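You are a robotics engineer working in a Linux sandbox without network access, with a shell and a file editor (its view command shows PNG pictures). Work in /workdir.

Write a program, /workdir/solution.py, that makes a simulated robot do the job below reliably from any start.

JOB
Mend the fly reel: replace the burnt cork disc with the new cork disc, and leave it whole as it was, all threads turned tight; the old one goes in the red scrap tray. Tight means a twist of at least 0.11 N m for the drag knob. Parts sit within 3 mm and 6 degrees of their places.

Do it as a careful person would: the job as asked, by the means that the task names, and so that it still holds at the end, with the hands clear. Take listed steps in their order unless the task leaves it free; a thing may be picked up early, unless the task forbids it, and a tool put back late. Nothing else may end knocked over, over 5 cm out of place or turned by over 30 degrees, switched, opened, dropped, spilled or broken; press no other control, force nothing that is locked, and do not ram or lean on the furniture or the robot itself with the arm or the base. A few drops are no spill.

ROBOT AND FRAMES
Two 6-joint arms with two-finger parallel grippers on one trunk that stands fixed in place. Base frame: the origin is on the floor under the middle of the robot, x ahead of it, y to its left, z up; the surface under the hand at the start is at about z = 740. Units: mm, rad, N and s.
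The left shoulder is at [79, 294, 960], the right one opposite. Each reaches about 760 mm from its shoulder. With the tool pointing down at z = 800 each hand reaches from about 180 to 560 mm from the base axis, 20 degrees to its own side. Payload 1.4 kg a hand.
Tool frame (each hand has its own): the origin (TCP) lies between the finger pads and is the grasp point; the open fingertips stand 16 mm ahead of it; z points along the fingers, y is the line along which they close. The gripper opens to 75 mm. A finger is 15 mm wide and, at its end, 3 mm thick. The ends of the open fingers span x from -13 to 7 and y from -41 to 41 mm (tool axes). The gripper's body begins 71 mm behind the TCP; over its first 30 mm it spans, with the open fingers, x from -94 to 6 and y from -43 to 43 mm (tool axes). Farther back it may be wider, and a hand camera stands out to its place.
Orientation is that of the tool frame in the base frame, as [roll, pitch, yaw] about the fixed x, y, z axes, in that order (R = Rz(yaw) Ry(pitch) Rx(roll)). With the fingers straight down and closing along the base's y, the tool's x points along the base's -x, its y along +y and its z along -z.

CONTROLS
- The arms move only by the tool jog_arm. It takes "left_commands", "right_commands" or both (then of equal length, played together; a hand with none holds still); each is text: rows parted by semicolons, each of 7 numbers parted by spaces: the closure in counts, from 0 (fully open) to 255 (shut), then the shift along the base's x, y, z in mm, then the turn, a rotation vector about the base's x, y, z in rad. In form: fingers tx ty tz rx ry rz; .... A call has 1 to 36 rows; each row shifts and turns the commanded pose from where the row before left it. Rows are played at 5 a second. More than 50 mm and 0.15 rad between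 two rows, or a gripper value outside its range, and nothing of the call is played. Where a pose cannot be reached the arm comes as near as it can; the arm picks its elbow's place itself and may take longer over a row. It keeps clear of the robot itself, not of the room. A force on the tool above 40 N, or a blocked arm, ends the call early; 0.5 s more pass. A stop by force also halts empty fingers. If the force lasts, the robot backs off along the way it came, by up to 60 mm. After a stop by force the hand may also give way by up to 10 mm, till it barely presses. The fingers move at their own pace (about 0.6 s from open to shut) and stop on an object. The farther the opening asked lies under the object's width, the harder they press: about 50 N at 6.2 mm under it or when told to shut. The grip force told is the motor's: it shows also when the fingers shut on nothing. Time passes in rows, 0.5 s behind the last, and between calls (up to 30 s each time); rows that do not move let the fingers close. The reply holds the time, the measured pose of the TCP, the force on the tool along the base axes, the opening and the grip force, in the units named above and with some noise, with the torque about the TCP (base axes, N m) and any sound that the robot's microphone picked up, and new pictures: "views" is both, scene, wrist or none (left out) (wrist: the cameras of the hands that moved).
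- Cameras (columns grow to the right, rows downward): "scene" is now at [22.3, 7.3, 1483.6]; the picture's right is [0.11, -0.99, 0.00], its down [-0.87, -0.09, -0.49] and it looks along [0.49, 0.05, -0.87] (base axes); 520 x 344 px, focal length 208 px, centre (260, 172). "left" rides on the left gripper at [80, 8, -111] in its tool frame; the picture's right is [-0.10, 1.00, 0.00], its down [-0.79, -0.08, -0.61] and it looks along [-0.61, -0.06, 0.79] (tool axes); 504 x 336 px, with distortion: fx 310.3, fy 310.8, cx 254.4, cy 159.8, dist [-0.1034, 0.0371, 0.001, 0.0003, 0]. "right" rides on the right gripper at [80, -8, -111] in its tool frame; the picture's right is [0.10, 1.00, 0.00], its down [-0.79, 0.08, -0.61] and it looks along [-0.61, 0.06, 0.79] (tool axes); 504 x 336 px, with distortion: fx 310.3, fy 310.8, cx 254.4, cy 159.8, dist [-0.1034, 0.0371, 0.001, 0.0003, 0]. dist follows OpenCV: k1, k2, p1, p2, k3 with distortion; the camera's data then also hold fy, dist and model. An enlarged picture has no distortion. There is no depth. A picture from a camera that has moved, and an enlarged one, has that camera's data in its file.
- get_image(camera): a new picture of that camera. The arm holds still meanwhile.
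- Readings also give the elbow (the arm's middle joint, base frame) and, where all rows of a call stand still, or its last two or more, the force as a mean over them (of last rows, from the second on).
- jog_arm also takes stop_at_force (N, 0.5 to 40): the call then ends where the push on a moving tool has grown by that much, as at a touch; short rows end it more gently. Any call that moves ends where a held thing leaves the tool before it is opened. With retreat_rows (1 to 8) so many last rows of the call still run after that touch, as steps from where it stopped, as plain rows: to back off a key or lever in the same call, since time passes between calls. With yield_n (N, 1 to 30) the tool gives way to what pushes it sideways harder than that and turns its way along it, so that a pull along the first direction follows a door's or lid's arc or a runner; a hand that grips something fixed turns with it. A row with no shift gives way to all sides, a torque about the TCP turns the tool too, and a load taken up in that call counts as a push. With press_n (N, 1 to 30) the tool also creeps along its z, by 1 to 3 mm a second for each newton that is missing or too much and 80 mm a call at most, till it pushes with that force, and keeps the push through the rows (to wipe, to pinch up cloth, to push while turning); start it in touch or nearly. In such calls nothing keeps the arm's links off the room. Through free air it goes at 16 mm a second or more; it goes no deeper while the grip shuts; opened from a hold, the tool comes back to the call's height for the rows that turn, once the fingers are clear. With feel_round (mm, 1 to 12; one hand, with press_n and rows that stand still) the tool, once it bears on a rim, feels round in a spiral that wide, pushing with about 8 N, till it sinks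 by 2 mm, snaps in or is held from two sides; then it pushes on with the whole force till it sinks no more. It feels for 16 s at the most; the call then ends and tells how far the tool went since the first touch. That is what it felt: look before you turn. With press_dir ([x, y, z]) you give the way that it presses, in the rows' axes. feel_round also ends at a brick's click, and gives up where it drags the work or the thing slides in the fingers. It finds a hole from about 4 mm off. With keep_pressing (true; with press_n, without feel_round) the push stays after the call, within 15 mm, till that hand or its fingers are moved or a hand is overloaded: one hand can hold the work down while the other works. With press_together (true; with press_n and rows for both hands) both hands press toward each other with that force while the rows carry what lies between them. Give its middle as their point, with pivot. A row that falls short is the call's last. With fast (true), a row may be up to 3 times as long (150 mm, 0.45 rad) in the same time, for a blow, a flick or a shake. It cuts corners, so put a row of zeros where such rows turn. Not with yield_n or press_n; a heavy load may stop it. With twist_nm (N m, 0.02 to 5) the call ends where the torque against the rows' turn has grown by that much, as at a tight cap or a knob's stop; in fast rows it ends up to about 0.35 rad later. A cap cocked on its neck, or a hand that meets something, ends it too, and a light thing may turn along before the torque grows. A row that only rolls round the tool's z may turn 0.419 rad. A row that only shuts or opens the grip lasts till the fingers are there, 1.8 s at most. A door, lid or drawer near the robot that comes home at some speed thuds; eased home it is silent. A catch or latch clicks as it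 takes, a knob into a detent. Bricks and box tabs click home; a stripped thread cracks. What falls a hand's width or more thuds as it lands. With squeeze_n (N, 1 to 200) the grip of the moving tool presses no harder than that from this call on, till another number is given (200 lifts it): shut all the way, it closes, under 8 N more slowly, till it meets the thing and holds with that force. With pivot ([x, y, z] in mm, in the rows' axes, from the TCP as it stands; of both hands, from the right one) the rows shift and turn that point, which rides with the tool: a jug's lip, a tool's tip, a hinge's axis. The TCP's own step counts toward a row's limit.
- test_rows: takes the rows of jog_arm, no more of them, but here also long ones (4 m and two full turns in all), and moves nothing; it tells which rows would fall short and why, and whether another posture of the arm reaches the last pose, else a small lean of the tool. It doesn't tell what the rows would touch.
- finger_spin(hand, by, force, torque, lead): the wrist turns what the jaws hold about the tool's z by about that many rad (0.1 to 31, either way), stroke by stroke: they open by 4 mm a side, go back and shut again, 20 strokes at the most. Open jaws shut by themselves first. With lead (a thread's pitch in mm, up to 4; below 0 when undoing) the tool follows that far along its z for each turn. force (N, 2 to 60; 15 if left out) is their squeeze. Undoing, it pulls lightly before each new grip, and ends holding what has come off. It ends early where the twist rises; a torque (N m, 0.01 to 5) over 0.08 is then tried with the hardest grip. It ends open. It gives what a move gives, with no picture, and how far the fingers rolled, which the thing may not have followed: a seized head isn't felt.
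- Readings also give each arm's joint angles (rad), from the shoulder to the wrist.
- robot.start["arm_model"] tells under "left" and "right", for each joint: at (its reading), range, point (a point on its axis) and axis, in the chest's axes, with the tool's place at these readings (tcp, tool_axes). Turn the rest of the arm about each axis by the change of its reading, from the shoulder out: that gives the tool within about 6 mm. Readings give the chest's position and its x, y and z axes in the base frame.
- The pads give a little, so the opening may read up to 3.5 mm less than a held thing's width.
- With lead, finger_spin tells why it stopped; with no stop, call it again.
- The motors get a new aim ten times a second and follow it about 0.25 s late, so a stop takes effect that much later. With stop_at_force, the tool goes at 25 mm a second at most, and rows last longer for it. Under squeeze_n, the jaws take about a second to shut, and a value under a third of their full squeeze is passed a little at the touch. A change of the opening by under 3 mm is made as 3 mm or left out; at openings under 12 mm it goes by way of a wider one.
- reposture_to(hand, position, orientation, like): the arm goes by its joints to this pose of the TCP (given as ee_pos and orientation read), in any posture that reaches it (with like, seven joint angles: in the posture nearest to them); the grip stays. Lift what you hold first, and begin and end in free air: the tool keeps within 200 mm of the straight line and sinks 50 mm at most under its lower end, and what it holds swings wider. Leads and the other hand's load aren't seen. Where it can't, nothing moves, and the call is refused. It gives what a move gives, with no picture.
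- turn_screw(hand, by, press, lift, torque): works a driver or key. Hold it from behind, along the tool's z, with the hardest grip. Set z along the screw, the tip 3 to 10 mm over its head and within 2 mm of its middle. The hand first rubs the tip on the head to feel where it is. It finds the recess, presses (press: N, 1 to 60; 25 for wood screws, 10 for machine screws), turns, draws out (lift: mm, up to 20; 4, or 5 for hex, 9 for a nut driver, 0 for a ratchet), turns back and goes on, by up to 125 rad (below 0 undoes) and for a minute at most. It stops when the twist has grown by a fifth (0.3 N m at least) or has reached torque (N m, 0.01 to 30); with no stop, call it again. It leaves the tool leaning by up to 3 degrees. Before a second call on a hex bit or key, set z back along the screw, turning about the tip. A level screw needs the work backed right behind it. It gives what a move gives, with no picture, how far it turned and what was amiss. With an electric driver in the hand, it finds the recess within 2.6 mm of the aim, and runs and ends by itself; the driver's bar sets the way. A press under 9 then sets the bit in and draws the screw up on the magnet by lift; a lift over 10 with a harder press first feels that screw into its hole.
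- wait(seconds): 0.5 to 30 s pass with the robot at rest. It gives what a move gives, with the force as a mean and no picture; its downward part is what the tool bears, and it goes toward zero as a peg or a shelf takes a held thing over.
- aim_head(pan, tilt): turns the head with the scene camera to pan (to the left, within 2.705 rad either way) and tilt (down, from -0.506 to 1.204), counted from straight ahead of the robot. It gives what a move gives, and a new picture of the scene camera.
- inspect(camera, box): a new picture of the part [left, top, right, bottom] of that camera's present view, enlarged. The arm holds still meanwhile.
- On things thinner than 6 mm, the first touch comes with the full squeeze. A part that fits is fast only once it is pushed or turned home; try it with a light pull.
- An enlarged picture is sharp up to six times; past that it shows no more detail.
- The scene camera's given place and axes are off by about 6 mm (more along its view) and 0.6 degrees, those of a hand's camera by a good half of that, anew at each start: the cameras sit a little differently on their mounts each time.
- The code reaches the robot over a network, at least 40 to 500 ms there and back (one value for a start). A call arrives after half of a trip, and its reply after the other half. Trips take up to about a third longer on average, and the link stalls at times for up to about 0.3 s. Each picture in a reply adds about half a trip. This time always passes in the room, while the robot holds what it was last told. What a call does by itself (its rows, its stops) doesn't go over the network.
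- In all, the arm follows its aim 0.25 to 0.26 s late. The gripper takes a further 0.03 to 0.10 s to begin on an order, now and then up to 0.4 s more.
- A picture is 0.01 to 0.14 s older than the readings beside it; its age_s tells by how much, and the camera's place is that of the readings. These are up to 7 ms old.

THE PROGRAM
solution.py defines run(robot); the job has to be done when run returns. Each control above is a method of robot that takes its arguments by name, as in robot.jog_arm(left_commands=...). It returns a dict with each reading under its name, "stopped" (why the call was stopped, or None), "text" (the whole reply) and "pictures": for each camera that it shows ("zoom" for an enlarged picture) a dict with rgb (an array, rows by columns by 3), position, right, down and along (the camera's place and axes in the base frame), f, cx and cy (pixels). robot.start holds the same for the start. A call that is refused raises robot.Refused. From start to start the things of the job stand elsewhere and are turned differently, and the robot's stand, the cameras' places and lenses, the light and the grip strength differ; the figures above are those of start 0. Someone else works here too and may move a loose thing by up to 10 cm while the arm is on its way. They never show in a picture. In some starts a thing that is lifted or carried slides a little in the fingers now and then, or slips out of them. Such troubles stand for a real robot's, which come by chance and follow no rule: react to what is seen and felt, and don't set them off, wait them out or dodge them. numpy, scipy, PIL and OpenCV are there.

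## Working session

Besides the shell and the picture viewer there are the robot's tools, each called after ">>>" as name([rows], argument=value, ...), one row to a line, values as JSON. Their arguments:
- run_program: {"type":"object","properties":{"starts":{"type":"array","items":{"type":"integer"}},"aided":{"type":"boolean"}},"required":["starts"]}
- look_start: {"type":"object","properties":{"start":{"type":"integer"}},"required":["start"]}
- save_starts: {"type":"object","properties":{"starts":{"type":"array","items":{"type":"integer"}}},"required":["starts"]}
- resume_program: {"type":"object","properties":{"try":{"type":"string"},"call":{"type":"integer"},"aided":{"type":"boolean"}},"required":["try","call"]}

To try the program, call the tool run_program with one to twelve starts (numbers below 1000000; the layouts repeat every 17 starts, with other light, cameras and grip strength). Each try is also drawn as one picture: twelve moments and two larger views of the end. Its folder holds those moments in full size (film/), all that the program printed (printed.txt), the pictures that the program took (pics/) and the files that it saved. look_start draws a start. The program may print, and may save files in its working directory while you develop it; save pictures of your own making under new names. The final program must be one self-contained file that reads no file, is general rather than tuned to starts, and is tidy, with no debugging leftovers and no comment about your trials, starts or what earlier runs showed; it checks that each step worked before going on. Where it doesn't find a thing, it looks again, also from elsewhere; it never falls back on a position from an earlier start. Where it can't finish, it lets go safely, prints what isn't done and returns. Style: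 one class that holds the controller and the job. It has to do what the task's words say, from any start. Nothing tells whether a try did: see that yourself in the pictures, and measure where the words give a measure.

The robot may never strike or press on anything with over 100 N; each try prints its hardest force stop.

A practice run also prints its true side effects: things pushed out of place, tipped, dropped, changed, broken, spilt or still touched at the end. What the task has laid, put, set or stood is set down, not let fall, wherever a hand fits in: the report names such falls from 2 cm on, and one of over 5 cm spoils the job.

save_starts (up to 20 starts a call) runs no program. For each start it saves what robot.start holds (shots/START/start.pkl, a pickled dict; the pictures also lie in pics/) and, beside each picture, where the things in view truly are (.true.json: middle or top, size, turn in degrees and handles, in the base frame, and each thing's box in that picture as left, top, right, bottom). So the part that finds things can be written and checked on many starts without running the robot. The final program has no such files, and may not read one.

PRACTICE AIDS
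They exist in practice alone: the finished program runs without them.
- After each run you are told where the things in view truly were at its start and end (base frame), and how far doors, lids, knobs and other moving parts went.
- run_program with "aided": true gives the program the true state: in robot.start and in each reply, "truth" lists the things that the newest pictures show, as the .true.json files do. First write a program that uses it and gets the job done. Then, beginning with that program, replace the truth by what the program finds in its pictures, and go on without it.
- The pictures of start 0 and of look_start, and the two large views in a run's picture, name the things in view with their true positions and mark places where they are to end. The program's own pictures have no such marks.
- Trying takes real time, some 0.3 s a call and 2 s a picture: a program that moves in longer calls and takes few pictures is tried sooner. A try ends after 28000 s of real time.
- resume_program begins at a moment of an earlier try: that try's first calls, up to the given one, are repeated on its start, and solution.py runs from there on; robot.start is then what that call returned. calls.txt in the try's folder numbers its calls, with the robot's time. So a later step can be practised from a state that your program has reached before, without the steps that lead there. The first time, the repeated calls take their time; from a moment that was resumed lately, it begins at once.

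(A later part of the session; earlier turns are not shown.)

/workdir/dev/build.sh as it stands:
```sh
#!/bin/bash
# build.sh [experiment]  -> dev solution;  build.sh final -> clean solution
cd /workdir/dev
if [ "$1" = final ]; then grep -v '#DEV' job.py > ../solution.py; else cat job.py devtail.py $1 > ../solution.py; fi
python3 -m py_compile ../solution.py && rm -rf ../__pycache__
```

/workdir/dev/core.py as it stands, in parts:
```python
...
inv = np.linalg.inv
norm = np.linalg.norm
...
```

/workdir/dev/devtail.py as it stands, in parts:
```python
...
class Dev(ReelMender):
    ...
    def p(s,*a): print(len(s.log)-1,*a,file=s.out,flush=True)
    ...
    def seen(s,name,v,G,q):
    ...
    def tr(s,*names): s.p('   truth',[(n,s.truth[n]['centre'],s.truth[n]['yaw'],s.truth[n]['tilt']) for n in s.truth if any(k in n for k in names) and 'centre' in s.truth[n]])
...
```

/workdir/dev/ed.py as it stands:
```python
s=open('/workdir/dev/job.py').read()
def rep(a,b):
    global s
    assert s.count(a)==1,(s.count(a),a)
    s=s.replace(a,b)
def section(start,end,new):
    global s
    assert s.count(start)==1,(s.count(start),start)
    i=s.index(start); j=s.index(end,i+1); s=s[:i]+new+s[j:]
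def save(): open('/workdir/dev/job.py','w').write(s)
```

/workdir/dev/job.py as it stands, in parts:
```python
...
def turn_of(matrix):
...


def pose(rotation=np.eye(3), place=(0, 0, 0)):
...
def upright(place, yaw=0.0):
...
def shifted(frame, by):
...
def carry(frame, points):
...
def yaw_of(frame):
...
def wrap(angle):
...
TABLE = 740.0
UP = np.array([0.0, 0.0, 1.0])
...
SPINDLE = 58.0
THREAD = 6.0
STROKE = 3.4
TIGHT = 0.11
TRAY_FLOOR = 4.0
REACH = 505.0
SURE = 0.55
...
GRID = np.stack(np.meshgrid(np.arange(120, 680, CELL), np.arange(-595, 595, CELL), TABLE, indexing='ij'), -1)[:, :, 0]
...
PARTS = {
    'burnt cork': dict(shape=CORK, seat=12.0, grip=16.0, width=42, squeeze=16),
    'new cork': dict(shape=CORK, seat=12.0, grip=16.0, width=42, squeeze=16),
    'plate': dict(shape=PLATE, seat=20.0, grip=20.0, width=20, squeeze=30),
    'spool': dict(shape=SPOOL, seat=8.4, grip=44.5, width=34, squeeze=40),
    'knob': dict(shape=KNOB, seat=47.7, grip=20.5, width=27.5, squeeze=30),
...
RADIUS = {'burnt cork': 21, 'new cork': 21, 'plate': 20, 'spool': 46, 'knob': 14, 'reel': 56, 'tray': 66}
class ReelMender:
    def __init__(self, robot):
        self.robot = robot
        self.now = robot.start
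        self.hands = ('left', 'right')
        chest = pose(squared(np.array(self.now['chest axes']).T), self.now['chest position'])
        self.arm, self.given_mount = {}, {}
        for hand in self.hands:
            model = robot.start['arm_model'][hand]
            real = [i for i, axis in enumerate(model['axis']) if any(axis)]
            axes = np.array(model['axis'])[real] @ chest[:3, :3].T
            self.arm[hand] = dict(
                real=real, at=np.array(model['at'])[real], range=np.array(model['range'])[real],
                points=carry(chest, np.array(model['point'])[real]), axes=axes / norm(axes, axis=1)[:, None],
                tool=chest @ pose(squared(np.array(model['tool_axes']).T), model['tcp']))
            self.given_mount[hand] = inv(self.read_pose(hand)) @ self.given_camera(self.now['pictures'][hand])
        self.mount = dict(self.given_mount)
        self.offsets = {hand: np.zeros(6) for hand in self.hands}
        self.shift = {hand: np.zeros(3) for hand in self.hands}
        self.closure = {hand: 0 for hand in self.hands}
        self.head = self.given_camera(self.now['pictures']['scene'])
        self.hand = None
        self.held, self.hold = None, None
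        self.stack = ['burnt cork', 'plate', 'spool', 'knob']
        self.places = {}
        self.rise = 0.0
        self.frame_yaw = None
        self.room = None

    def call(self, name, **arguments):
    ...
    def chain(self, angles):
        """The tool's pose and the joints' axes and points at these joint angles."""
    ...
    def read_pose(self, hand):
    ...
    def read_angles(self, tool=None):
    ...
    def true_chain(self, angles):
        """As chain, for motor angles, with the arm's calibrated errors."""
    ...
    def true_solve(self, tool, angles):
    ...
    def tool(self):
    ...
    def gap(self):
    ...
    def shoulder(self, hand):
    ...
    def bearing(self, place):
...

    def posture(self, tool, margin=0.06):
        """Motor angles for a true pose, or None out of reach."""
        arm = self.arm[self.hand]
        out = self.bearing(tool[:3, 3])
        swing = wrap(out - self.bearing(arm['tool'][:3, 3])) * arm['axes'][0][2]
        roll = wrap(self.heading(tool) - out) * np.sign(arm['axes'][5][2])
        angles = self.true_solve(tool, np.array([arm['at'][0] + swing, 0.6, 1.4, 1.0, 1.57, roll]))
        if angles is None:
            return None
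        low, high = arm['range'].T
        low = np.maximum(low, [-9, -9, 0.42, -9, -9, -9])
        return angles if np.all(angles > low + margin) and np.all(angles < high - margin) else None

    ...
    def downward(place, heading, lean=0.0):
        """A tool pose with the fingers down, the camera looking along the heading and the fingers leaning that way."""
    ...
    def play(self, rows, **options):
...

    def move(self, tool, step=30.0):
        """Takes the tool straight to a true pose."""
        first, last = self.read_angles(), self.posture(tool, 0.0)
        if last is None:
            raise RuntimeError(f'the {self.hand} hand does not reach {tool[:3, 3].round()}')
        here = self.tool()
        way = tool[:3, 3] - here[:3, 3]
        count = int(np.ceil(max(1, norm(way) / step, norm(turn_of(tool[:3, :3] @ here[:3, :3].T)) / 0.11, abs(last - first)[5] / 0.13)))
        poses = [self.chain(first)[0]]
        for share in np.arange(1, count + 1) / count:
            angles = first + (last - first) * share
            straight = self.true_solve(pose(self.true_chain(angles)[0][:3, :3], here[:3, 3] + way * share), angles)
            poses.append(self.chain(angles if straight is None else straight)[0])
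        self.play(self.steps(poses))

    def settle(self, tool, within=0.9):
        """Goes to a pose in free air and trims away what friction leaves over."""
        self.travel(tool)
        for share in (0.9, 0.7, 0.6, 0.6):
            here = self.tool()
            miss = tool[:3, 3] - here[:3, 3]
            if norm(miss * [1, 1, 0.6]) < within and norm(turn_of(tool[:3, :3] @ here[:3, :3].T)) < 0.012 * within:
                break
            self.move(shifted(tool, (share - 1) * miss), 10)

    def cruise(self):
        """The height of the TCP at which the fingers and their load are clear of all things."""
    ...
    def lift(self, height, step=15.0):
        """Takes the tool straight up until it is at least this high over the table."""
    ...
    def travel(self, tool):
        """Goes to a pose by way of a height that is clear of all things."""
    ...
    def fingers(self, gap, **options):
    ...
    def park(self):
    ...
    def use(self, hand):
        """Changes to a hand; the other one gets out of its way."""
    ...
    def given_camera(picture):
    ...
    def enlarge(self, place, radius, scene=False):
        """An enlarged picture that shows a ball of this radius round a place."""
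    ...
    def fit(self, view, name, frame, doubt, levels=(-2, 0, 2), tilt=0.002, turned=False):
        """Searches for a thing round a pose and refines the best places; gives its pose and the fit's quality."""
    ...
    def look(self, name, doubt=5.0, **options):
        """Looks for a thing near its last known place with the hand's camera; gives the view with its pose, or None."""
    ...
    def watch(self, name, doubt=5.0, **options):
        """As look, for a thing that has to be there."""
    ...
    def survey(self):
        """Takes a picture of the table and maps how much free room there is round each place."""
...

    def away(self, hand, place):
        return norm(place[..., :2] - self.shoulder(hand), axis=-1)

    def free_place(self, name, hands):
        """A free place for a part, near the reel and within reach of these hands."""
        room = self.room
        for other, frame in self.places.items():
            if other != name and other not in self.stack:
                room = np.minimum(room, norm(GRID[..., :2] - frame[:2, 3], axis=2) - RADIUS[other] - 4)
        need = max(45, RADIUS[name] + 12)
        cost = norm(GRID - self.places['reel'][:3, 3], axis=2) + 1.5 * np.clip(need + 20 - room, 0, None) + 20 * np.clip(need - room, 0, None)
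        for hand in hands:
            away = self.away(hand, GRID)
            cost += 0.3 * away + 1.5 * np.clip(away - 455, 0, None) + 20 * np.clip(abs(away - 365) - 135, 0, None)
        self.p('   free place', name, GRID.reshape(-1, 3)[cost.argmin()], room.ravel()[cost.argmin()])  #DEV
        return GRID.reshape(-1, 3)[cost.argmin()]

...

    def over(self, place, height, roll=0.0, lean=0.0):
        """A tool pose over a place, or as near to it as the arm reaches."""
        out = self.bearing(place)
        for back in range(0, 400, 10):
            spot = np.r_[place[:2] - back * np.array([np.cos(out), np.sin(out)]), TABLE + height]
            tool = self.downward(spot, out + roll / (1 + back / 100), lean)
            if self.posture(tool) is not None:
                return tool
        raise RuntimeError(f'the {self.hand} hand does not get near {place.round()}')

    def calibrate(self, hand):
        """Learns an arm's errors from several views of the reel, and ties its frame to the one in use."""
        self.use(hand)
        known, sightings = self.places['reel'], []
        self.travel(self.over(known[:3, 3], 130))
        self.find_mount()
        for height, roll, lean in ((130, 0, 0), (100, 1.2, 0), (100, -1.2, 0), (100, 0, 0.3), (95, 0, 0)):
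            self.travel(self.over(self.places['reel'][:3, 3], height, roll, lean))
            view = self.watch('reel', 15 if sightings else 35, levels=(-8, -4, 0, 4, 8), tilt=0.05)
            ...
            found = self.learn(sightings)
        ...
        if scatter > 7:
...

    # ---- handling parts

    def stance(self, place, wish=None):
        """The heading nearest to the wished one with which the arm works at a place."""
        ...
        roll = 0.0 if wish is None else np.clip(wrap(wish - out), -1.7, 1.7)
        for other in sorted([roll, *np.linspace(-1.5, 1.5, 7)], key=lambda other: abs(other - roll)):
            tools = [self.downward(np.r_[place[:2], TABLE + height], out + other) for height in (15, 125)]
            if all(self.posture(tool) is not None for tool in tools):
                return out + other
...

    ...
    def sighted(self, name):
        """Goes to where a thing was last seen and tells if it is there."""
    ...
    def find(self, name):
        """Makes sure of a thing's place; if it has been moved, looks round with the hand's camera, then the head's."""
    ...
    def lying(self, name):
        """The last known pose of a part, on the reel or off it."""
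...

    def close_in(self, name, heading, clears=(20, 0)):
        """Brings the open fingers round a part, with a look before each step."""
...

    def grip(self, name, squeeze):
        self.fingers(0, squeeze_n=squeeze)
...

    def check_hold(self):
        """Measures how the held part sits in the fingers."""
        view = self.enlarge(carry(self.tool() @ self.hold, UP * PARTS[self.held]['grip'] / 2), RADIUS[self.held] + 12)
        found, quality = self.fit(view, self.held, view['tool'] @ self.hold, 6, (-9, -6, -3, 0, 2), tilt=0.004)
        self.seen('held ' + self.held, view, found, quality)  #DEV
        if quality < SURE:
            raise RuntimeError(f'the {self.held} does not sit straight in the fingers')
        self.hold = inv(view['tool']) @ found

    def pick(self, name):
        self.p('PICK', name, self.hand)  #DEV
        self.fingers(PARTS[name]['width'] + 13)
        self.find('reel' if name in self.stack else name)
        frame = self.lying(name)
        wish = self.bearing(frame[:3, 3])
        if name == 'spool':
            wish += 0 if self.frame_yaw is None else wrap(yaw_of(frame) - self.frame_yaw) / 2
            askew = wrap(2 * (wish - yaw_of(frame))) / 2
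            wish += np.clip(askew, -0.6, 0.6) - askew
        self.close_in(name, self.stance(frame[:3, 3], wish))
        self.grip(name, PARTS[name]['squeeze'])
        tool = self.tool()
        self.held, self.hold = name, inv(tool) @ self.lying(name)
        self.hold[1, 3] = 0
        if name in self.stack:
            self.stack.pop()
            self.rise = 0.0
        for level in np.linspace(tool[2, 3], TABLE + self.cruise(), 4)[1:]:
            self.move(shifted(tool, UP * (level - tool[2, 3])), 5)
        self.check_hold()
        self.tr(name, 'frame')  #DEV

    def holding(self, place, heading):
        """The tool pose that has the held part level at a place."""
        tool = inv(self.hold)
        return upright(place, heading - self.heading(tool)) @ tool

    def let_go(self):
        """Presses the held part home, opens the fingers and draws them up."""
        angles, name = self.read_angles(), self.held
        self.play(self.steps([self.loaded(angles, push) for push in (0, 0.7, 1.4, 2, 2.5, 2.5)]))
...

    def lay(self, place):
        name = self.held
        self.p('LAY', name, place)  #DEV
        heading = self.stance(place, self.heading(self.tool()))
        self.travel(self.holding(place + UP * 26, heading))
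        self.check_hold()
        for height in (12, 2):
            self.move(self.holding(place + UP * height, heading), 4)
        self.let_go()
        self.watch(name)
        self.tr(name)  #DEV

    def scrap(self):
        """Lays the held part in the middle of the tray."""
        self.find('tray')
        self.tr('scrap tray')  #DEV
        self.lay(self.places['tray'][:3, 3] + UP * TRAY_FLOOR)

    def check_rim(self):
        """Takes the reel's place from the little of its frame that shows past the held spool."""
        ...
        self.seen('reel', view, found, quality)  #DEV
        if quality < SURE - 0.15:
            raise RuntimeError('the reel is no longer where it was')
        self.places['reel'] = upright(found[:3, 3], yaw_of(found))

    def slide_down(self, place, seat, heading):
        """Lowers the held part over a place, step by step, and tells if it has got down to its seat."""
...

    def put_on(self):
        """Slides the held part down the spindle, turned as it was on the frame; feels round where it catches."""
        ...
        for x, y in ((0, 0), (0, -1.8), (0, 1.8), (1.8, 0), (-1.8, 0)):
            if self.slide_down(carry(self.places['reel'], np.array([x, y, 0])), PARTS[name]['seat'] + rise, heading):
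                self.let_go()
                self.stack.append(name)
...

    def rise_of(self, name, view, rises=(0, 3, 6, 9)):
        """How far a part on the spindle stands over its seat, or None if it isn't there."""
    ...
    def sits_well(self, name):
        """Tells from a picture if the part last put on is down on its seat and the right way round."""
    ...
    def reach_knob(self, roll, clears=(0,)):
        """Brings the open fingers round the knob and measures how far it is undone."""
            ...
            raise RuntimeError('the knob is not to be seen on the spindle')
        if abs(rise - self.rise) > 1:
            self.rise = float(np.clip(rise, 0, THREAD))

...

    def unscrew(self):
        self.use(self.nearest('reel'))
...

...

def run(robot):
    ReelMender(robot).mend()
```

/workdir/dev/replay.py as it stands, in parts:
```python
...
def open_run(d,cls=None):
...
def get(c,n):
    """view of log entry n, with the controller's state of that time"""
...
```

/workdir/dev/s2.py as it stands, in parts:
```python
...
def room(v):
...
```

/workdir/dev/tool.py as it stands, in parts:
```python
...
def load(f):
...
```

```bash
cd /workdir/dev && cat > /tmp/t.py <<'EOF'
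import sys; sys.path.insert(0,'/workdir/dev')
from replay import *
for i in (13,14):
    c=open_run(f'016_start{i}'); T=c.truth['reel spool']; print(T['centre'],T['yaw'])
    for n,name,G,q in [f for f in c.fits if f[1]=='reel'][:10]:
        v=get(c,n); seen=inv(v['tool'])@G; R=c.chain(v['angles'])[0]@seen; e=c.log[n-1]; k=[k for k in e[2] if k.endswith('commands')]
        print(n,v['angles'],'raw',R[:3,3].round(1),np.degrees(R[:2,2]).round(1),round(np.degrees(yaw_of(R)),1),'cam-read',norm((c.given_camera(list(c.log[n][3]['pictures'].values())[0])@inv(c.given_mount[c.hand])-c.read_pose(c.hand))[:3,3]).round(1),e[3]['left_ft_force'])
EOF
python3 /tmp/t.py; python3 v.py 016_13:24,26 016_14:22
```

```text
[412.0, -58.0, 771.0] -101.0
18 [ 0.81  1.09  0.62  1.43  1.57 -0.  ] raw [406.8 -78.  745.2] [0.1 4.4] -100.9 cam-read 0.7 [6.5, -7.7, 0.4]
20 [0.72 1.12 0.65 1.33 1.51 1.09] raw [410.4 -76.3 745.9] [-0.5  4.7] -100.7 cam-read 1.4 [-4.7, 5.4, -1.0]
22 [ 0.88  1.13  0.64  1.32  1.52 -1.13] raw [406.3 -79.  743.6] [0.1 4.2] -101.0 cam-read 2.8 [9.3, -10.5, 0.9]
24 [ 0.8   0.86  1.15  0.78  1.51 -0.04] raw [409.4 -75.7 746.3] [-0.6  4.4] -101.4 cam-read 0.8 [-3.8, 3.4, -1.1]
26 [ 0.8   1.15  0.59  1.33  1.52 -0.04] raw [416.2 -83.3 753.8] [-1.6  6. ] -100.7 cam-read 5.5 [-9.3, 8.8, -0.6]
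31 [ 0.8   1.09  0.57  1.42  1.52 -0.03] raw [408.8 -78.8 745.7] [-0.1  4.4] -100.9 cam-read 0.4 [-5.6, 6.0, -2.2]
33 [0.72 1.13 0.61 1.34 1.51 1.1 ] raw [407.8 -74.8 742.1] [0.1 4.1] -100.9 cam-read 1.2 [-4.5, 3.3, -0.1]
35 [ 0.88  1.12  0.67  1.29  1.52 -1.18] raw [406.1 -78.7 743.5] [0.1 4.3] -101.1 cam-read 0.7 [-0.4, 0.4, -0.6]
37 [ 0.81  0.85  1.15  0.79  1.52 -0.07] raw [409.2 -75.9 746.5] [-0.5  4.3] -101.4 cam-read 0.7 [4.0, -5.0, 0.1]
39 [ 0.8   1.16  0.56  1.35  1.52 -0.04] raw [419.1 -86.3 757. ] [-2.1  6.4] -100.8 cam-read 4.2 [-8.0, 8.5, -1.1]
[349.0, -86.0, 771.0] -43.0
18 [0.91 1.07 0.67 1.42 1.57 0.  ] raw [ 341.3 -106.2  744.7] [0.3 3.8] -43.8 cam-read 0.4 [2.8, -4.2, 0.1]
20 [0.86 1.02 0.85 1.24 1.53 1.1 ] raw [ 343.1 -104.4  744.6] [-0.3  4.3] -43.8 cam-read 0.5 [0.4, 1.0, 0.5]
22 [ 1.02  1.02  0.85  1.23  1.52 -1.15] raw [330.4 -91.3 728.4] [1.3 1.1] -44.0 cam-read 2.0 [4.5, -6.7, 1.2]
24 [0.93 0.76 1.34 0.71 1.52 0.15] raw [ 343.9 -104.3  747. ] [-0.5  3.6] -44.0 cam-read 0.7 [2.1, -3.7, -0.5]
26 [0.93 1.1  0.73 1.27 1.53 0.05] raw [ 341.9 -105.8  744.4] [-0.1  4.2] -43.9 cam-read 4.9 [5.1, -5.3, -0.2]
31 [0.94 1.08 0.64 1.39 1.53 0.04] raw [ 341.1 -108.7  744.1] [0.3 4.3] -44.1 cam-read 0.2 [2.5, -2.9, 0.9]
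33 [0.86 1.01 0.87 1.21 1.53 1.1 ] raw [ 343.7 -104.4  745. ] [-0.3  4.4] -43.8 cam-read 0.2 [-3.6, 3.1, -0.7]
35 [ 1.02  1.    0.88  1.21  1.52 -1.16] raw [ 340.4 -107.3  744. ] [-0.3  4.1] -44.0 cam-read 0.5 [2.3, -4.5, 0.3]
37 [ 0.95  0.76  1.3   0.72  1.53 -0.03] raw [ 344.  -105.1  747.4] [-0.4  3.7] -44.2 cam-read 0.6 [6.1, -8.5, -0.4]
39 [ 0.94  1.18  0.55  1.35  1.53 -0.04] raw [ 351.  -115.   754.2] [-1.4  6.1] -43.7 cam-read 1.3 [-7.8, 8.9, -1.7]
```

View /tmp/a.png

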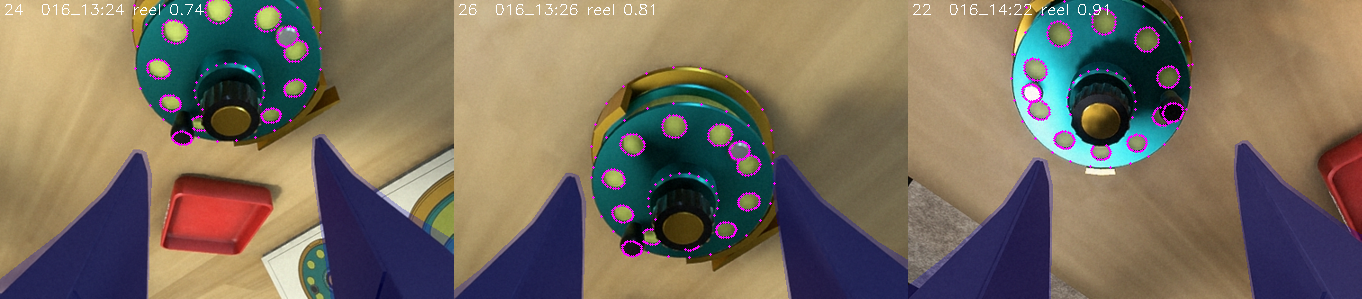

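```bash
cd /workdir && cat > dev/e12.py <<'EOF'
def experiment(d):
    for h in d.hands: d.use(h)
    d.use('left')
    out=-0.8; u=np.array([np.cos(out),np.sin(out)]); S=d.shoulder('left')
    for r,lean,step in ((470,0,30),(490,0,30),(490,0,8),(450,0,30),(420,0,30),(350,0,30),(520,.3,30)):
        d.move(d.downward(np.r_[S+u*(r-30),TABLE+150],out,lean+.2))
        try: d.move(d.downward(np.r_[S+u*r,TABLE+100],out,lean),step)
        except RuntimeError as e: d.p(e); continue
        P=[]; t0=d.now['time_s']; q=d.read_angles()
        for k in range(9):
            t=d.tool()[:3,3]; P.append(f"{d.now['time_s']-t0:.1f}s({(t[:2]-S)@u-r:.1f},{t[2]-TABLE-100:.1f},F{norm(d.now['left_ft_force']):.0f})")
            d.call('wait',seconds=.5 if k<6 else 3)
        d.p(r,lean,step,'elbow',q[2].round(2),*P)
EOF
dev/build.sh e12.py
```

```text
(no output)
```

>>> run_program(starts=[13], aided=true)

```text
start 13: the program ran to its end; ended at 124 s after 59 calls; force stops 0; side effects: none; picture: runs/017_start13/film.png
truly, at the start (base frame, mm): reel frame middle [417.0, -59.0, 769.0], turned -101.0 degrees; new cork disc middle [408.0, 263.0, 760.0], turned -90.0 degrees; reel spool middle [412.0, -58.0, 771.0], turned -101.0 degrees; drag knob middle [412.0, -58.0, 797.0], turned -101.0 degrees; red scrap tray top [506.0, -217.0, 744.0], turned 110.0 degrees; scrap tray middle [506.0, -217.0, 751.0], turned -70.0 degrees; reel service board middle [470.0, 220.0, 750.0], turned -90.0 degrees; leaflet middle [707.0, -62.0, 873.0], turned -88.0 degrees
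truly, at the end (base frame, mm): reel frame middle [417.0, -59.0, 769.0], turned -101.0 degrees; new cork disc middle [408.0, 263.0, 760.0], turned -90.0 degrees; reel spool middle [412.0, -58.0, 771.0], turned -101.0 degrees; drag knob middle [412.0, -58.0, 797.0], turned -101.0 degrees; red scrap tray top [506.0, -217.0, 744.0], turned 110.0 degrees; scrap tray middle [506.0, -217.0, 751.0], turned -70.0 degrees; leaflet middle [707.0, -62.0, 873.0], turned -88.0 degrees; reel service board middle [470.0, 220.0, 750.0], turned -90.0 degrees
```

```bash
cd /workdir && cat runs/017_start13/out.txt | head -20 | cut -c1-260
```

```text
13 470 0 30 elbow 0.56 0.0s(2.8,3.1,F13) 1.3s(0.8,5.9,F11) 2.7s(1.1,5.9,F5) 4.0s(1.1,5.9,F5) 5.4s(1.1,5.8,F4) 6.7s(1.1,5.8,F5) 8.1s(1.1,5.8,F5) 11.9s(1.1,5.6,F4) 15.7s(1.1,5.5,F5)
14 the left hand does not reach [401. -52. 840.]
15 the left hand does not reach [401. -52. 840.]
26 450 0 30 elbow 0.9 0.0s(0.2,1.8,F12) 1.4s(1.7,4.0,F3) 2.8s(1.7,4.0,F2) 4.3s(1.7,4.0,F2) 5.7s(1.7,4.0,F2) 7.0s(1.7,4.0,F2) 8.4s(1.7,4.0,F2) 12.3s(1.7,3.9,F2) 16.1s(1.7,3.9,F2)
37 420 0 30 elbow 1.2 0.0s(1.1,2.8,F11) 1.4s(1.4,3.5,F2) 2.8s(1.4,3.5,F2) 4.2s(1.5,3.5,F2) 5.6s(1.5,3.5,F2) 6.9s(1.6,3.5,F2) 8.2s(1.6,3.5,F3) 12.1s(1.6,3.5,F3) 16.0s(1.6,3.5,F2)
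48 350 0 30 elbow 1.68 0.0s(-1.4,-0.3,F8) 1.4s(-1.2,-0.6,F2) 2.7s(-1.1,-0.6,F2) 4.0s(-1.1,-0.6,F2) 5.3s(-1.1,-0.6,F2) 6.7s(-1.1,-0.6,F2) 8.0s(-1.1,-0.6,F2) 11.9s(-1.0,-0.6,F2) 15.7s(-0.9,-0.6,F2)
59 520 0.3 30 elbow 0.93 0.0s(-0.8,-3.9,F12) 1.3s(-0.0,-2.9,F3) 2.8s(0.1,-2.8,F3) 4.0s(0.1,-2.8,F3) 5.4s(0.1,-2.8,F3) 6.7s(0.1,-2.8,F3) 8.0s(0.2,-2.7,F3) 11.9s(0.4,-2.6,F3) 15.7s(0.4,-2.6,F3)
```

```bash
cd /workdir/dev && cat > /tmp/t.py <<'EOF'
import sys; sys.path.insert(0,'/workdir/dev')
from replay import *
for i in (7,10,15):
    c=open_run(f'016_start{i}'); last=None;o=[]
    for e in c.log:
        for t in e[3].get('truth') or []:
            if t['name']=='scrap tray' and t['centre']!=last: last=t['centre']; o.append(f"{e[0]}/{c.log[e[0]-1][3].get('time_s')}s:{last[:2]}")
    print(i,*o)
EOF
python3 /tmp/t.py; cd ..; grep -A9 "LAY burnt" runs/016_start10/out.txt | tail -10 | sed 's/  */ /g' | cut -c1-140; grep -h "see tray" runs/016_start*/out.txt | awk '{printf "%s ", $4}'; echo; grep -h " down " runs/016_start*/out.txt | tr -d '[],' | awk '{k=$3; e=sqrt($4*$4+$5*$5); n[k]++; s[k]+=e; if(e>m[k])m[k]=e} END{for(k in n) printf "%s: n%d %.2f max %.1f | ",k,n[k],s[k]/n[k],m[k]}'; echo; grep -hE "rise of (new|plate|spool)" runs/016_start*/out.txt | awk '{printf "%s %s/%s, ", $4,$(NF-1),$NF}'
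```

```text
7 0/1010.7s:[458.0, -217.0] 284/449.5s:[460.0, -221.0] 285/450.8s:[459.0, -221.0]
10 0/998.7s:[474.0, -254.0] 320/473.0s:[474.0, -255.0] 321/474.0s:[475.0, -259.0]
15 0/Nones:[495.0, -320.0] 257/417.6s:[495.0, -324.0]
314 LAY burnt cork [ 472.5 -252.5 744. ]
316 see held burnt cork 0.92 [ 474.56 -251.28 774.71] [-1.1 -0.08] -129.6 in tool [-0.66 0.23 15.33]
319 pressed t 473.0 [ 471. -253.41 760.31] [0.21 1.01 7.26] F [-0.4, 0.3, 2.6] T [-0.08, -0.06, 0.01] gap 40.3 14.9
323 see burnt cork 0.95 [ 471.02 -255.07 743.29] [-0.05 -0. ] -129.5 in tool [-2.74 -2.64 34.02]
323 truth [('burnt cork disc', [473.0, -260.0, 748.0], -130.0, 0)]
325 PICK new cork left
328 see new cork 0.97 [362.21 298.09 751.52] [-0.01 -0.02] -0.0 in tool [ 0.35 1.83 81.76]
331 see new cork 0.96 [362.26 298.11 751.51] [-0.03 0. ] -0.0 in tool [ 0.62 -0.6 36.46]
333 see new cork 0.94 [362.1 297.16 751.33] [-0.02 -0.01] -0.0 in tool [-0.07 -0.72 16.14]
334 gripped t 491.1 [360.29 297.99 765.75] [ 0.25 0.38 -0.14] F [0.0, 0.5, 0.5] T [-0.02, 0.01, 0.0] gap 40.8 14.6
0.74 0.7 0.8 0.68 0.66 0.71 0.72 0.81 
8: n7 0.58 max 0.9 | 12: n15 0.63 max 1.7 | 18: n15 0.81 max 1.6 | 20: n7 0.70 max 1.1 | 25: n21 0.73 max 2.3 | 32: n22 0.61 max 1.3 | 38: n21 0.84 max 2.2 | 44: n22 0.87 max 1.6 | 51: n24 1.01 max 2.8 | 54: n8 0.75 max 1.4 | 57: n29 0.91 max 2.4 | 61: n28 0.91 max 2.6 | 64: n28 1.04 max 2.4 | 67: n31 1.04 max 2.1 | 
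spool -0.1/0.87, new 0.03/0.85, plate 0.36/0.51, spool -0.0/0.83, new -0.28/0.88, plate 0.27/0.81, spool 0.09/0.93, new 0.24/0.87, plate 0.53/0.79, spool -0.12/0.92, new 0.37/0.86, plate 0.92/0.65, spool 0.1/0.86, new 0.14/0.84, plate 0.3/0.84, spool 0.03/0.91, new -0.46/0.86, plate 0.72/0.62, spool 0.14/0.86, new -0.06/0.86, plate 0.77/0.55, spool -0.01/0.93, 
```

```bash
cd /workdir/dev && cat > /tmp/t.py <<'EOF'
import sys; sys.path.insert(0,'/workdir/dev')
from replay import *
import json
c=open_run('016_start13'); c.hand='left'; S=c.shoulder('left'); u=np.array([np.cos(-.6),np.sin(-.6)]); print(S,c.arm['left']['range'].T)
for lean in (0,.15,.3):
  for roll in (0,.6,1.5):
    o=[]
    for h in (16,68,95,115):
        r=[]
        for bend in (.8,.48):
            ok=[d for d in range(400,640,3) for q in [c.posture(c.downward(np.r_[S+u*d,TABLE+h],-.6+roll,lean),0)] if q is not None and q[2]>bend]
            r.append(max(ok))
        o.append(f'h{h}:{r}')
    print(lean,roll,*o)
D=[]
for i in range(17):
    T=json.load(open(glob.glob(f'/workdir/shots/{i}/pics/*scene*.true.json')[0])); T=T if isinstance(T,list) else T['things']; T={t['name']:t for t in T}
    p=np.array(T['reel spool']['centre'][:2]); D.append(int(min(norm(p-c.shoulder(h)) for h in c.hands)))
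print(D)
EOF
python3 /tmp/t.py
```

```text
[ 60.1 299.9] [[-2.58 -1.54  0.03 -1.54  0.03 -2.06]
 [ 3.02  2.06  3.05  1.54  3.11  2.06]]
0 0 h16:[469, 487] h68:[463, 478] h95:[457, 475] h115:[451, 469]
0 0.6 h16:[475, 493] h68:[469, 487] h95:[463, 481] h115:[460, 475]
0 1.5 h16:[508, 526] h68:[502, 517] h95:[496, 514] h115:[490, 508]
0.15 0 h16:[505, 523] h68:[499, 514] h95:[493, 508] h115:[487, 505]
0.15 0.6 h16:[508, 523] h68:[499, 517] h95:[493, 511] h115:[487, 505]
0.15 1.5 h16:[511, 529] h68:[505, 523] h95:[499, 517] h115:[493, 511]
0.3 0 h16:[541, 559] h68:[535, 553] h95:[529, 547] h115:[523, 541]
0.3 0.6 h16:[538, 553] h68:[529, 547] h95:[523, 541] h115:[520, 535]
0.3 1.5 h16:[514, 532] h68:[508, 523] h95:[502, 517] h115:[496, 514]
[434, 288, 375, 397, 371, 419, 421, 447, 433, 389, 464, 400, 392, 427, 359, 340, 467]
```

```bash
cd /workdir/dev && python3 - <<'EOF'
from ed import *
import ed
ed.s=ed.s.replace("seat=12.0, grip=16.0","seat=12.0, grip=17.2")
rep("REACH = 505.0","REACH = 515.0")
rep("        self.frame_yaw = None\n","        self.lean = 0.0\n        self.frame_yaw = None\n")
rep('''    def posture(self, tool, margin=0.06):
        """Motor angles for a true pose, or None out of reach."""''','''    def away(self, hand, place):
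        return norm(place[..., :2] - self.shoulder(hand), axis=-1)

    def lean_for(self, *places):
        """How far the fingers have to lean outward to work at all of these places."""
        return float(np.clip((max(self.away(self.hand, place) for place in places) - 455) / 240, 0, 0.4))

    def posture(self, tool, bend=0.3):
        """Motor angles for a true pose with the elbow bent at least so much, or None."""''')
rep('''    def away(self, hand, place):
        return norm(place[..., :2] - self.shoulder(hand), axis=-1)

    def free_place''','''    def free_place''')
rep('''        low = np.maximum(low, [-9, -9, 0.42, -9, -9, -9])
        return angles if np.all(angles > low + margin) and np.all(angles < high - margin) else None''','''        return angles if angles[2] > bend and np.all(abs(2 * angles - low - high) < high - low - bend / 5) else None''')
section("    def move(self, tool","    def settle(",'''    def move(self, tool, step=30.0):
        """Takes the tool smoothly and straight to a true pose, and lets the arm swing out."""
        first, last = self.read_angles(), self.posture(tool)
        if last is None:
            raise RuntimeError(f'the {self.hand} hand does not reach {tool[:3, 3].round()}')
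        here = self.tool()
        way = tool[:3, 3] - here[:3, 3]
        count = 2 + int(1.4 * max(norm(way) / step, norm(turn_of(tool[:3, :3] @ here[:3, :3].T)) / 0.12, abs(last - first)[5] / 0.13))
        poses = [self.chain(first)[0]]
        for share in np.sin(np.arange(1, count + 1) / count * np.pi / 2) ** 2:
            angles = first + (last - first) * share
            straight = self.true_solve(pose(self.true_chain(angles)[0][:3, :3], here[:3, 3] + way * share), angles)
            poses.append(self.chain(angles if straight is None else straight)[0])
        self.play(self.steps(poses + poses[-1:] * (2 if last[2] > 1.1 else 5)))

''')
section("    def over(self","    def calibrate(",'''    def over(self, place, height, roll=0.0, lean=0.0):
        """A tool pose that points at a place from above, or as near to it as the arm reaches."""
        out, lean = self.bearing(place), max(lean, self.lean_for(place))
        for back in range(0, 400, 10):
            spot = place[:2] - (back + (height - 40) * np.tan(lean) * np.cos(roll)) * np.array([np.cos(out), np.sin(out)])
            tool = self.downward(np.r_[spot, TABLE + height], out + roll / (1 + back / 100), lean * np.cos(roll))
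            if self.posture(tool, 0.8) is not None:
                return tool
        raise RuntimeError(f'the {self.hand} hand does not get near {place.round()}')

''')
rep("(100, 0, 0.3), (95, 0, 0))","(100, 0, 0.35), (95, 0, 0))")
rep('''for other in sorted([roll, *np.linspace(-1.5, 1.5, 7)], key=lambda other: abs(other - roll)):
            tools = [self.downward(np.r_[place[:2], TABLE + height], out + other) for height in (15, 125)]
            if all(self.posture(tool) is not None for tool in tools):''','''for other in sorted([roll, *np.linspace(-1.5, 1.5, 13)], key=lambda other: abs(other - roll)):
            tools = [self.downward(np.r_[place[:2], TABLE + height], out + other, self.lean) for height in (15, 118)]
            if all(self.posture(tool, 0.5) is not None for tool in tools):''')
section("    def close_in(self","    def grip(self",'''    def gripping(self, name, heading):
        """The tool pose that has the ends of the fingers on both sides of a part."""
        place = self.lying(name)[:3, 3] + UP * (PARTS[name]['grip'] - 12 + 5 * self.lean)
        return self.downward(place, heading, self.lean) @ upright((0, 0, -12))

    def close_in(self, name, heading, clears=(20, 0)):
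        """Brings the open fingers round a part, with a look after each step."""
        for clear in clears:
            for _ in range(4):
                self.settle(shifted(self.gripping(name, heading), UP * clear), 0.9 + clear / 20)
                view = self.watch('reel' if name in self.stack else name)
                miss = (self.gripping(name, heading) - view['tool'])[:3, 3] + UP * clear
                if norm(miss[:2]) < 1.4 + clear / 15 and abs(miss[2]) < 1.8 + clear / 5:
                    break
        return view

''')
section("    def check_hold(self","    def holding(",'''    def check_hold(self):
        """Measures how the held part sits in the fingers, and tells if it sits straight."""
        view = self.enlarge(carry(self.tool() @ self.hold, UP * PARTS[self.held]['grip'] / 2), RADIUS[self.held] + 12)
        found, quality = self.fit(view, self.held, view['tool'] @ self.hold, 6, (-9, -6, -3, 0, 2), tilt=0.004)
        self.seen('held ' + self.held, view, found, quality)  #DEV
        if quality >= SURE:
            self.hold = inv(view['tool']) @ found
        return quality >= SURE

    def pick(self, name, hand, goal):
        """Lifts a part off the table or the spindle, in a grip with which the hand also reaches the goal."""
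        self.use(hand)
        self.p('PICK', name, self.hand)  #DEV
        self.fingers(PARTS[name]['width'] + 13)
        self.find('reel' if name in self.stack else name)
        frame = self.lying(name)
        self.lean = self.lean_for(frame[:3, 3], goal)
        wish = self.bearing(frame[:3, 3])
        if name == 'spool':
            wish += 0 if self.frame_yaw is None else wrap(yaw_of(frame) - self.frame_yaw) / 2
            askew = wrap(2 * (wish - yaw_of(frame))) / 2
            wish += np.clip(askew, -0.6, 0.6) - askew
        self.close_in(name, self.stance(frame[:3, 3], wish))
        self.grip(name, PARTS[name]['squeeze'])
        tool = self.tool()
        self.held, self.hold = name, inv(tool) @ self.lying(name)
        self.hold[1, 3] = 0
        if name in self.stack:
            self.stack.pop()
            self.rise = 0.0
            if name == 'knob':
                self.try_knob(tool)
        for level in np.linspace(self.tool()[2, 3], TABLE + self.cruise(), 4)[1:]:
            self.move(shifted(tool, UP * (level - tool[2, 3])), 7)
        self.tr(name, 'frame')  #DEV
        if not self.check_hold():
            raise RuntimeError(f'the {name} does not sit straight in the fingers')

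    def try_knob(self, tool):
        """Lifts the gripped knob a little; sets it back if the reel comes along."""
        level = self.places['reel'][2, 3]
        self.lift(tool[2, 3] - TABLE + 11, 4)
        view = self.look('reel', levels=(0, 4, 8, 12), tilt=0.02)
        if view is None or view['found'][2, 3] > level + 3.5:
            self.move(tool, 3)
            self.let_go()
            self.places['reel'][2, 3] = level
            self.stack.append('knob')
            self.rise = THREAD - 1
            raise RuntimeError('the knob is still on its thread')

''')
section("    def lay(self","    def scrap(",'''    def lay(self, place):
        """Sets the held part down at a place."""
        name = self.held
        self.p('LAY', name, place)  #DEV
        heading = self.stance(place, self.heading(self.tool()))
        self.travel(self.holding(np.r_[place[:2], TABLE + SPINDLE + 12], heading))
        straight = self.check_hold()
        if self.lower(place, heading, (45, 25, 10), 6):
            self.move(self.holding(place, heading), 4)
        elif straight:
            self.room[norm(GRID - place, axis=2) < 60] = 0
            raise RuntimeError(f'something is in the way of the {name}')
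        self.let_go()
        self.watch(name, 8)
        self.tr(name)  #DEV

''')
section("    def scrap(","    def check_rim(",'''    def lower(self, place, heading, heights, slack):
        """Lowers the held part over a place, step by step, and tells if it has got to the last of the heights."""
        for height in heights:
            for _ in range(2):
                self.move(self.holding(place + UP * height, heading), slack)
                self.p(f'   down {height:.0f}', (self.tool() @ self.hold)[:3, 3] - place, self.now[self.hand + '_ft_force'])  #DEV
                if (self.tool() @ self.hold)[2, 3] - place[2] < height + slack:
                    break
            else:
                return False
        return True

''')
rep('''        if quality < SURE - 0.15:
            raise RuntimeError('the reel is no longer where it was')
        self.places['reel'] = upright(found[:3, 3], yaw_of(found))
''','''        if quality > SURE - 0.15:
            self.places['reel'] = upright(found[:3, 3], yaw_of(found))
        elif quality:
            raise RuntimeError('the reel is no longer where it was')
''')
section("    def slide_down(","    def put_on(","")
rep('''        self.check_hold()
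        rise = THREAD if name == 'knob' else 0.0
''','''        if not self.check_hold():
            raise RuntimeError(f'the {name} does not sit straight in the fingers')
        rise = THREAD if name == 'knob' else 0.0
        seat = PARTS[name]['seat'] + rise
''')
rep('''            if self.slide_down(carry(self.places['reel'], np.array([x, y, 0])), PARTS[name]['seat'] + rise, heading):
''','''            place = carry(self.places['reel'], np.array([x, y, 0]))
            top = (self.tool() @ self.hold)[2, 3] - place[2]
            heights = [height for height in (66, 62, 57, 49, 40, 32, 24, 16) if seat + 2 < height < top]
            if self.lower(place, heading, heights + [seat], 2.6):
''')
rep('''        if abs(rise - self.rise) > 1:
            self.rise = float(np.clip(rise, 0, THREAD))''','''        if abs(rise - self.rise) > 2:
            self.rise = float(np.clip(rise - np.sign(rise - self.rise), 0, THREAD))''')
section("    def unscrew(self):","def run(robot)",'''    def start_turning(self):
        """Goes to the reel with the nearer hand; gives the longest stroke that it can make there."""
        self.use(self.nearest('reel'))
        self.fingers(38)
        self.find('reel')
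        self.lean = self.lean_for(self.places['reel'][:3, 3])
        return STROKE if self.lean < 0.18 else STROKE / 3

    def unscrew(self):
        stroke, spare = self.start_turning(), 5.0
        for count in range(60):
            self.reach_knob(-stroke / 2, (0,) if count else (20, 0))
            spare -= stroke * (self.rise == THREAD)
            if spare < 0:
                return
            self.stroke(stroke)
        raise RuntimeError('the knob does not come undone')

    def tighten(self):
        """Runs the knob down, then turns it in short strokes until the reel, pressed on the table, turns along."""
        stroke, push, torques = self.start_turning(), 18.0, [0.0]
        self.reach_knob(stroke / 2, (20, 0))
        for _ in range(90):
            before, left = yaw_of(self.places['reel']), min(stroke, 2 * np.pi * self.rise)
            if left > 0.3:
                self.stroke(-left)
                self.reach_knob(min(stroke / 2, np.pi * self.rise + 0.15))
                continue
            torques.append(self.stroke(-0.3, push, 0.05))
            self.reach_knob(0.15)
            along = wrap(10 * (before - yaw_of(self.places['reel']))) / 10 > 0.08
            self.p('   TIGHT', round(np.degrees(wrap(before - yaw_of(self.places['reel']))), 1), torques[-1], round(self.rise, 2))  #DEV
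            if self.rise < 0.1 and (min(torques[-2:]) > 2.2 * TIGHT or along and max(torques[-2:]) > 1.5 * TIGHT):
                return
            push = min(push + 5 * along, 28)
        raise RuntimeError('the knob does not get tight')

    # ---- the job

    def nearest(self, *names):
        """The hand that has the least far to reach for all of these things."""
        return min(self.hands, key=lambda hand: max(self.away(hand, self.lying(name)[:3, 3]) for name in names))

    def fetch(self, name, goal):
        """Takes a part into a hand that reaches the goal, if need be by way of a place that both hands reach."""
        hand = self.nearest(name, goal)
        if max(self.away(hand, self.lying(thing)[:3, 3]) for thing in (name, goal)) > REACH and self.nearest(name) != self.nearest(goal):
            place = self.free_place(name, self.hands)
            self.pick(name, self.nearest(name), place)
            self.lay(place)
            hand = self.nearest(goal)
        self.pick(name, hand, self.places[goal][:3, 3])

    def find_things(self):
        for hand in self.hands:
            self.use(hand)
        self.park()
        view = self.survey()
        for name, level in (('reel', 0), ('new cork', 16), ('tray', 0)):
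            if not self.spot(name, view, level):
                raise RuntimeError(f'the {name} is not to be seen')

    def take_off(self, name):
        if name in self.stack:
            if name == 'knob':
                self.unscrew()
            hand = self.nearest('reel')
            place = self.free_place(name, [hand])
            self.pick(name, hand, place)
            self.lay(place)

    def throw_out(self, name):
        self.fetch(name, 'tray')
        self.find('tray')
        self.lay(self.places['tray'][:3, 3] + UP * TRAY_FLOOR)

    def fit_on(self, name):
        for _ in range(4):
            if name in self.stack and self.sits_well(name):
                return
            self.fetch(name, 'reel')
            self.put_on()
        raise RuntimeError(f'the {name} does not sit well on the spindle')

    def back_on_spindle(self, name):
        """Tells if a part that has slipped out of the fingers has come to lie on the spindle."""
        self.stack.append(name)
        self.rise = THREAD if name == 'knob' else 0.0
        if not self.sighted('reel') or self.rise_of(name, self.watch('reel')) is None:
            self.stack.pop()
            self.rise = 0.0
        return name in self.stack

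    def recover(self):
        """Gets the hand clear and empty after a trouble, and looks for a part that it has lost."""
        lost = self.held if self.lost() else None
        if lost:
            self.held, self.places[lost] = None, upright(np.r_[self.tool()[:2, 3], TABLE])
        if not self.held:
            self.fingers(PARTS[lost]['width'] + 13 if lost else min(self.gap() + 12, 75))
        self.lift(self.cruise())
        if lost: self.p('  lost', lost, self.places[lost][:3, 3], self.places['reel'][:3, 3]); self.call('get_image', camera=self.hand); self.tr(lost)  #DEV
        if self.held:
            self.lay(self.free_place(self.held, [self.hand]))
        elif lost and not (norm((self.places[lost] - self.places['reel'])[:2, 3]) < 20 and self.back_on_spindle(lost)):
            self.find(lost)

    def attempt(self, step, *arguments):
        """Does a step, and takes it up again after a trouble."""
        for count in range(TRIES):
            try:
                if count:
                    self.recover()
                return step(*arguments)
            except RuntimeError as trouble:
                self.p('TROUBLE', trouble)  #DEV
                if count == TRIES - 1:
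                    raise

    def withdraw(self):
        """Leaves the hand empty and clear of everything."""
        for step in (self.recover, self.park) if self.held else (lambda: self.fingers(min(self.gap() + 12, 75)), self.park):
            try:
                step()
            except RuntimeError as trouble:
                print(f'While withdrawing: {trouble}')

    def mend(self):
        steps = [('find the reel, the new cork and the tray', self.find_things)]
        steps += [('measure the arms', self.calibrate_both)]
        steps += [(f'take off the {name}', self.take_off, name) for name in ('knob', 'spool', 'plate')]
        steps += [('lay the burnt cork in the tray', self.throw_out, 'burnt cork')]
        steps += [(f'put on the {name}', self.fit_on, name) for name in ('new cork', 'plate', 'spool', 'knob')]
        steps += [('tighten the knob', self.tighten)]
        try:
            while steps:
                self.attempt(*steps[0][1:])
                steps.pop(0)
            self.p('DONE')  #DEV
        except RuntimeError as trouble:
            print(f'Stopped because {trouble}. Not done: ' + '; '.join(step[0] for step in steps) + '.')
        self.withdraw()


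''')
rep('''    # ---- handling parts
''','''    def calibrate_both(self):
        for hand in sorted(self.hands, key=lambda hand: hand == self.nearest('reel')):
            if hand not in self.calibrated:
                self.calibrate(hand)
                self.calibrated.add(hand)

    # ---- handling parts
''')
rep("        self.lean = 0.0\n","        self.calibrated = set()\n        self.lean = 0.0\n")
rep("TIGHT = 0.11\n","TIGHT = 0.11\nTRIES = 6\n")
rep('''        known, sightings = self.places['reel'], []
''','''        self.offsets[hand], self.shift[hand] = np.zeros(6), np.zeros(3)
        known, sightings = self.places['reel'], []
''')
save()
EOF
cd ..; dev/build.sh
```

```text
(no output)
```

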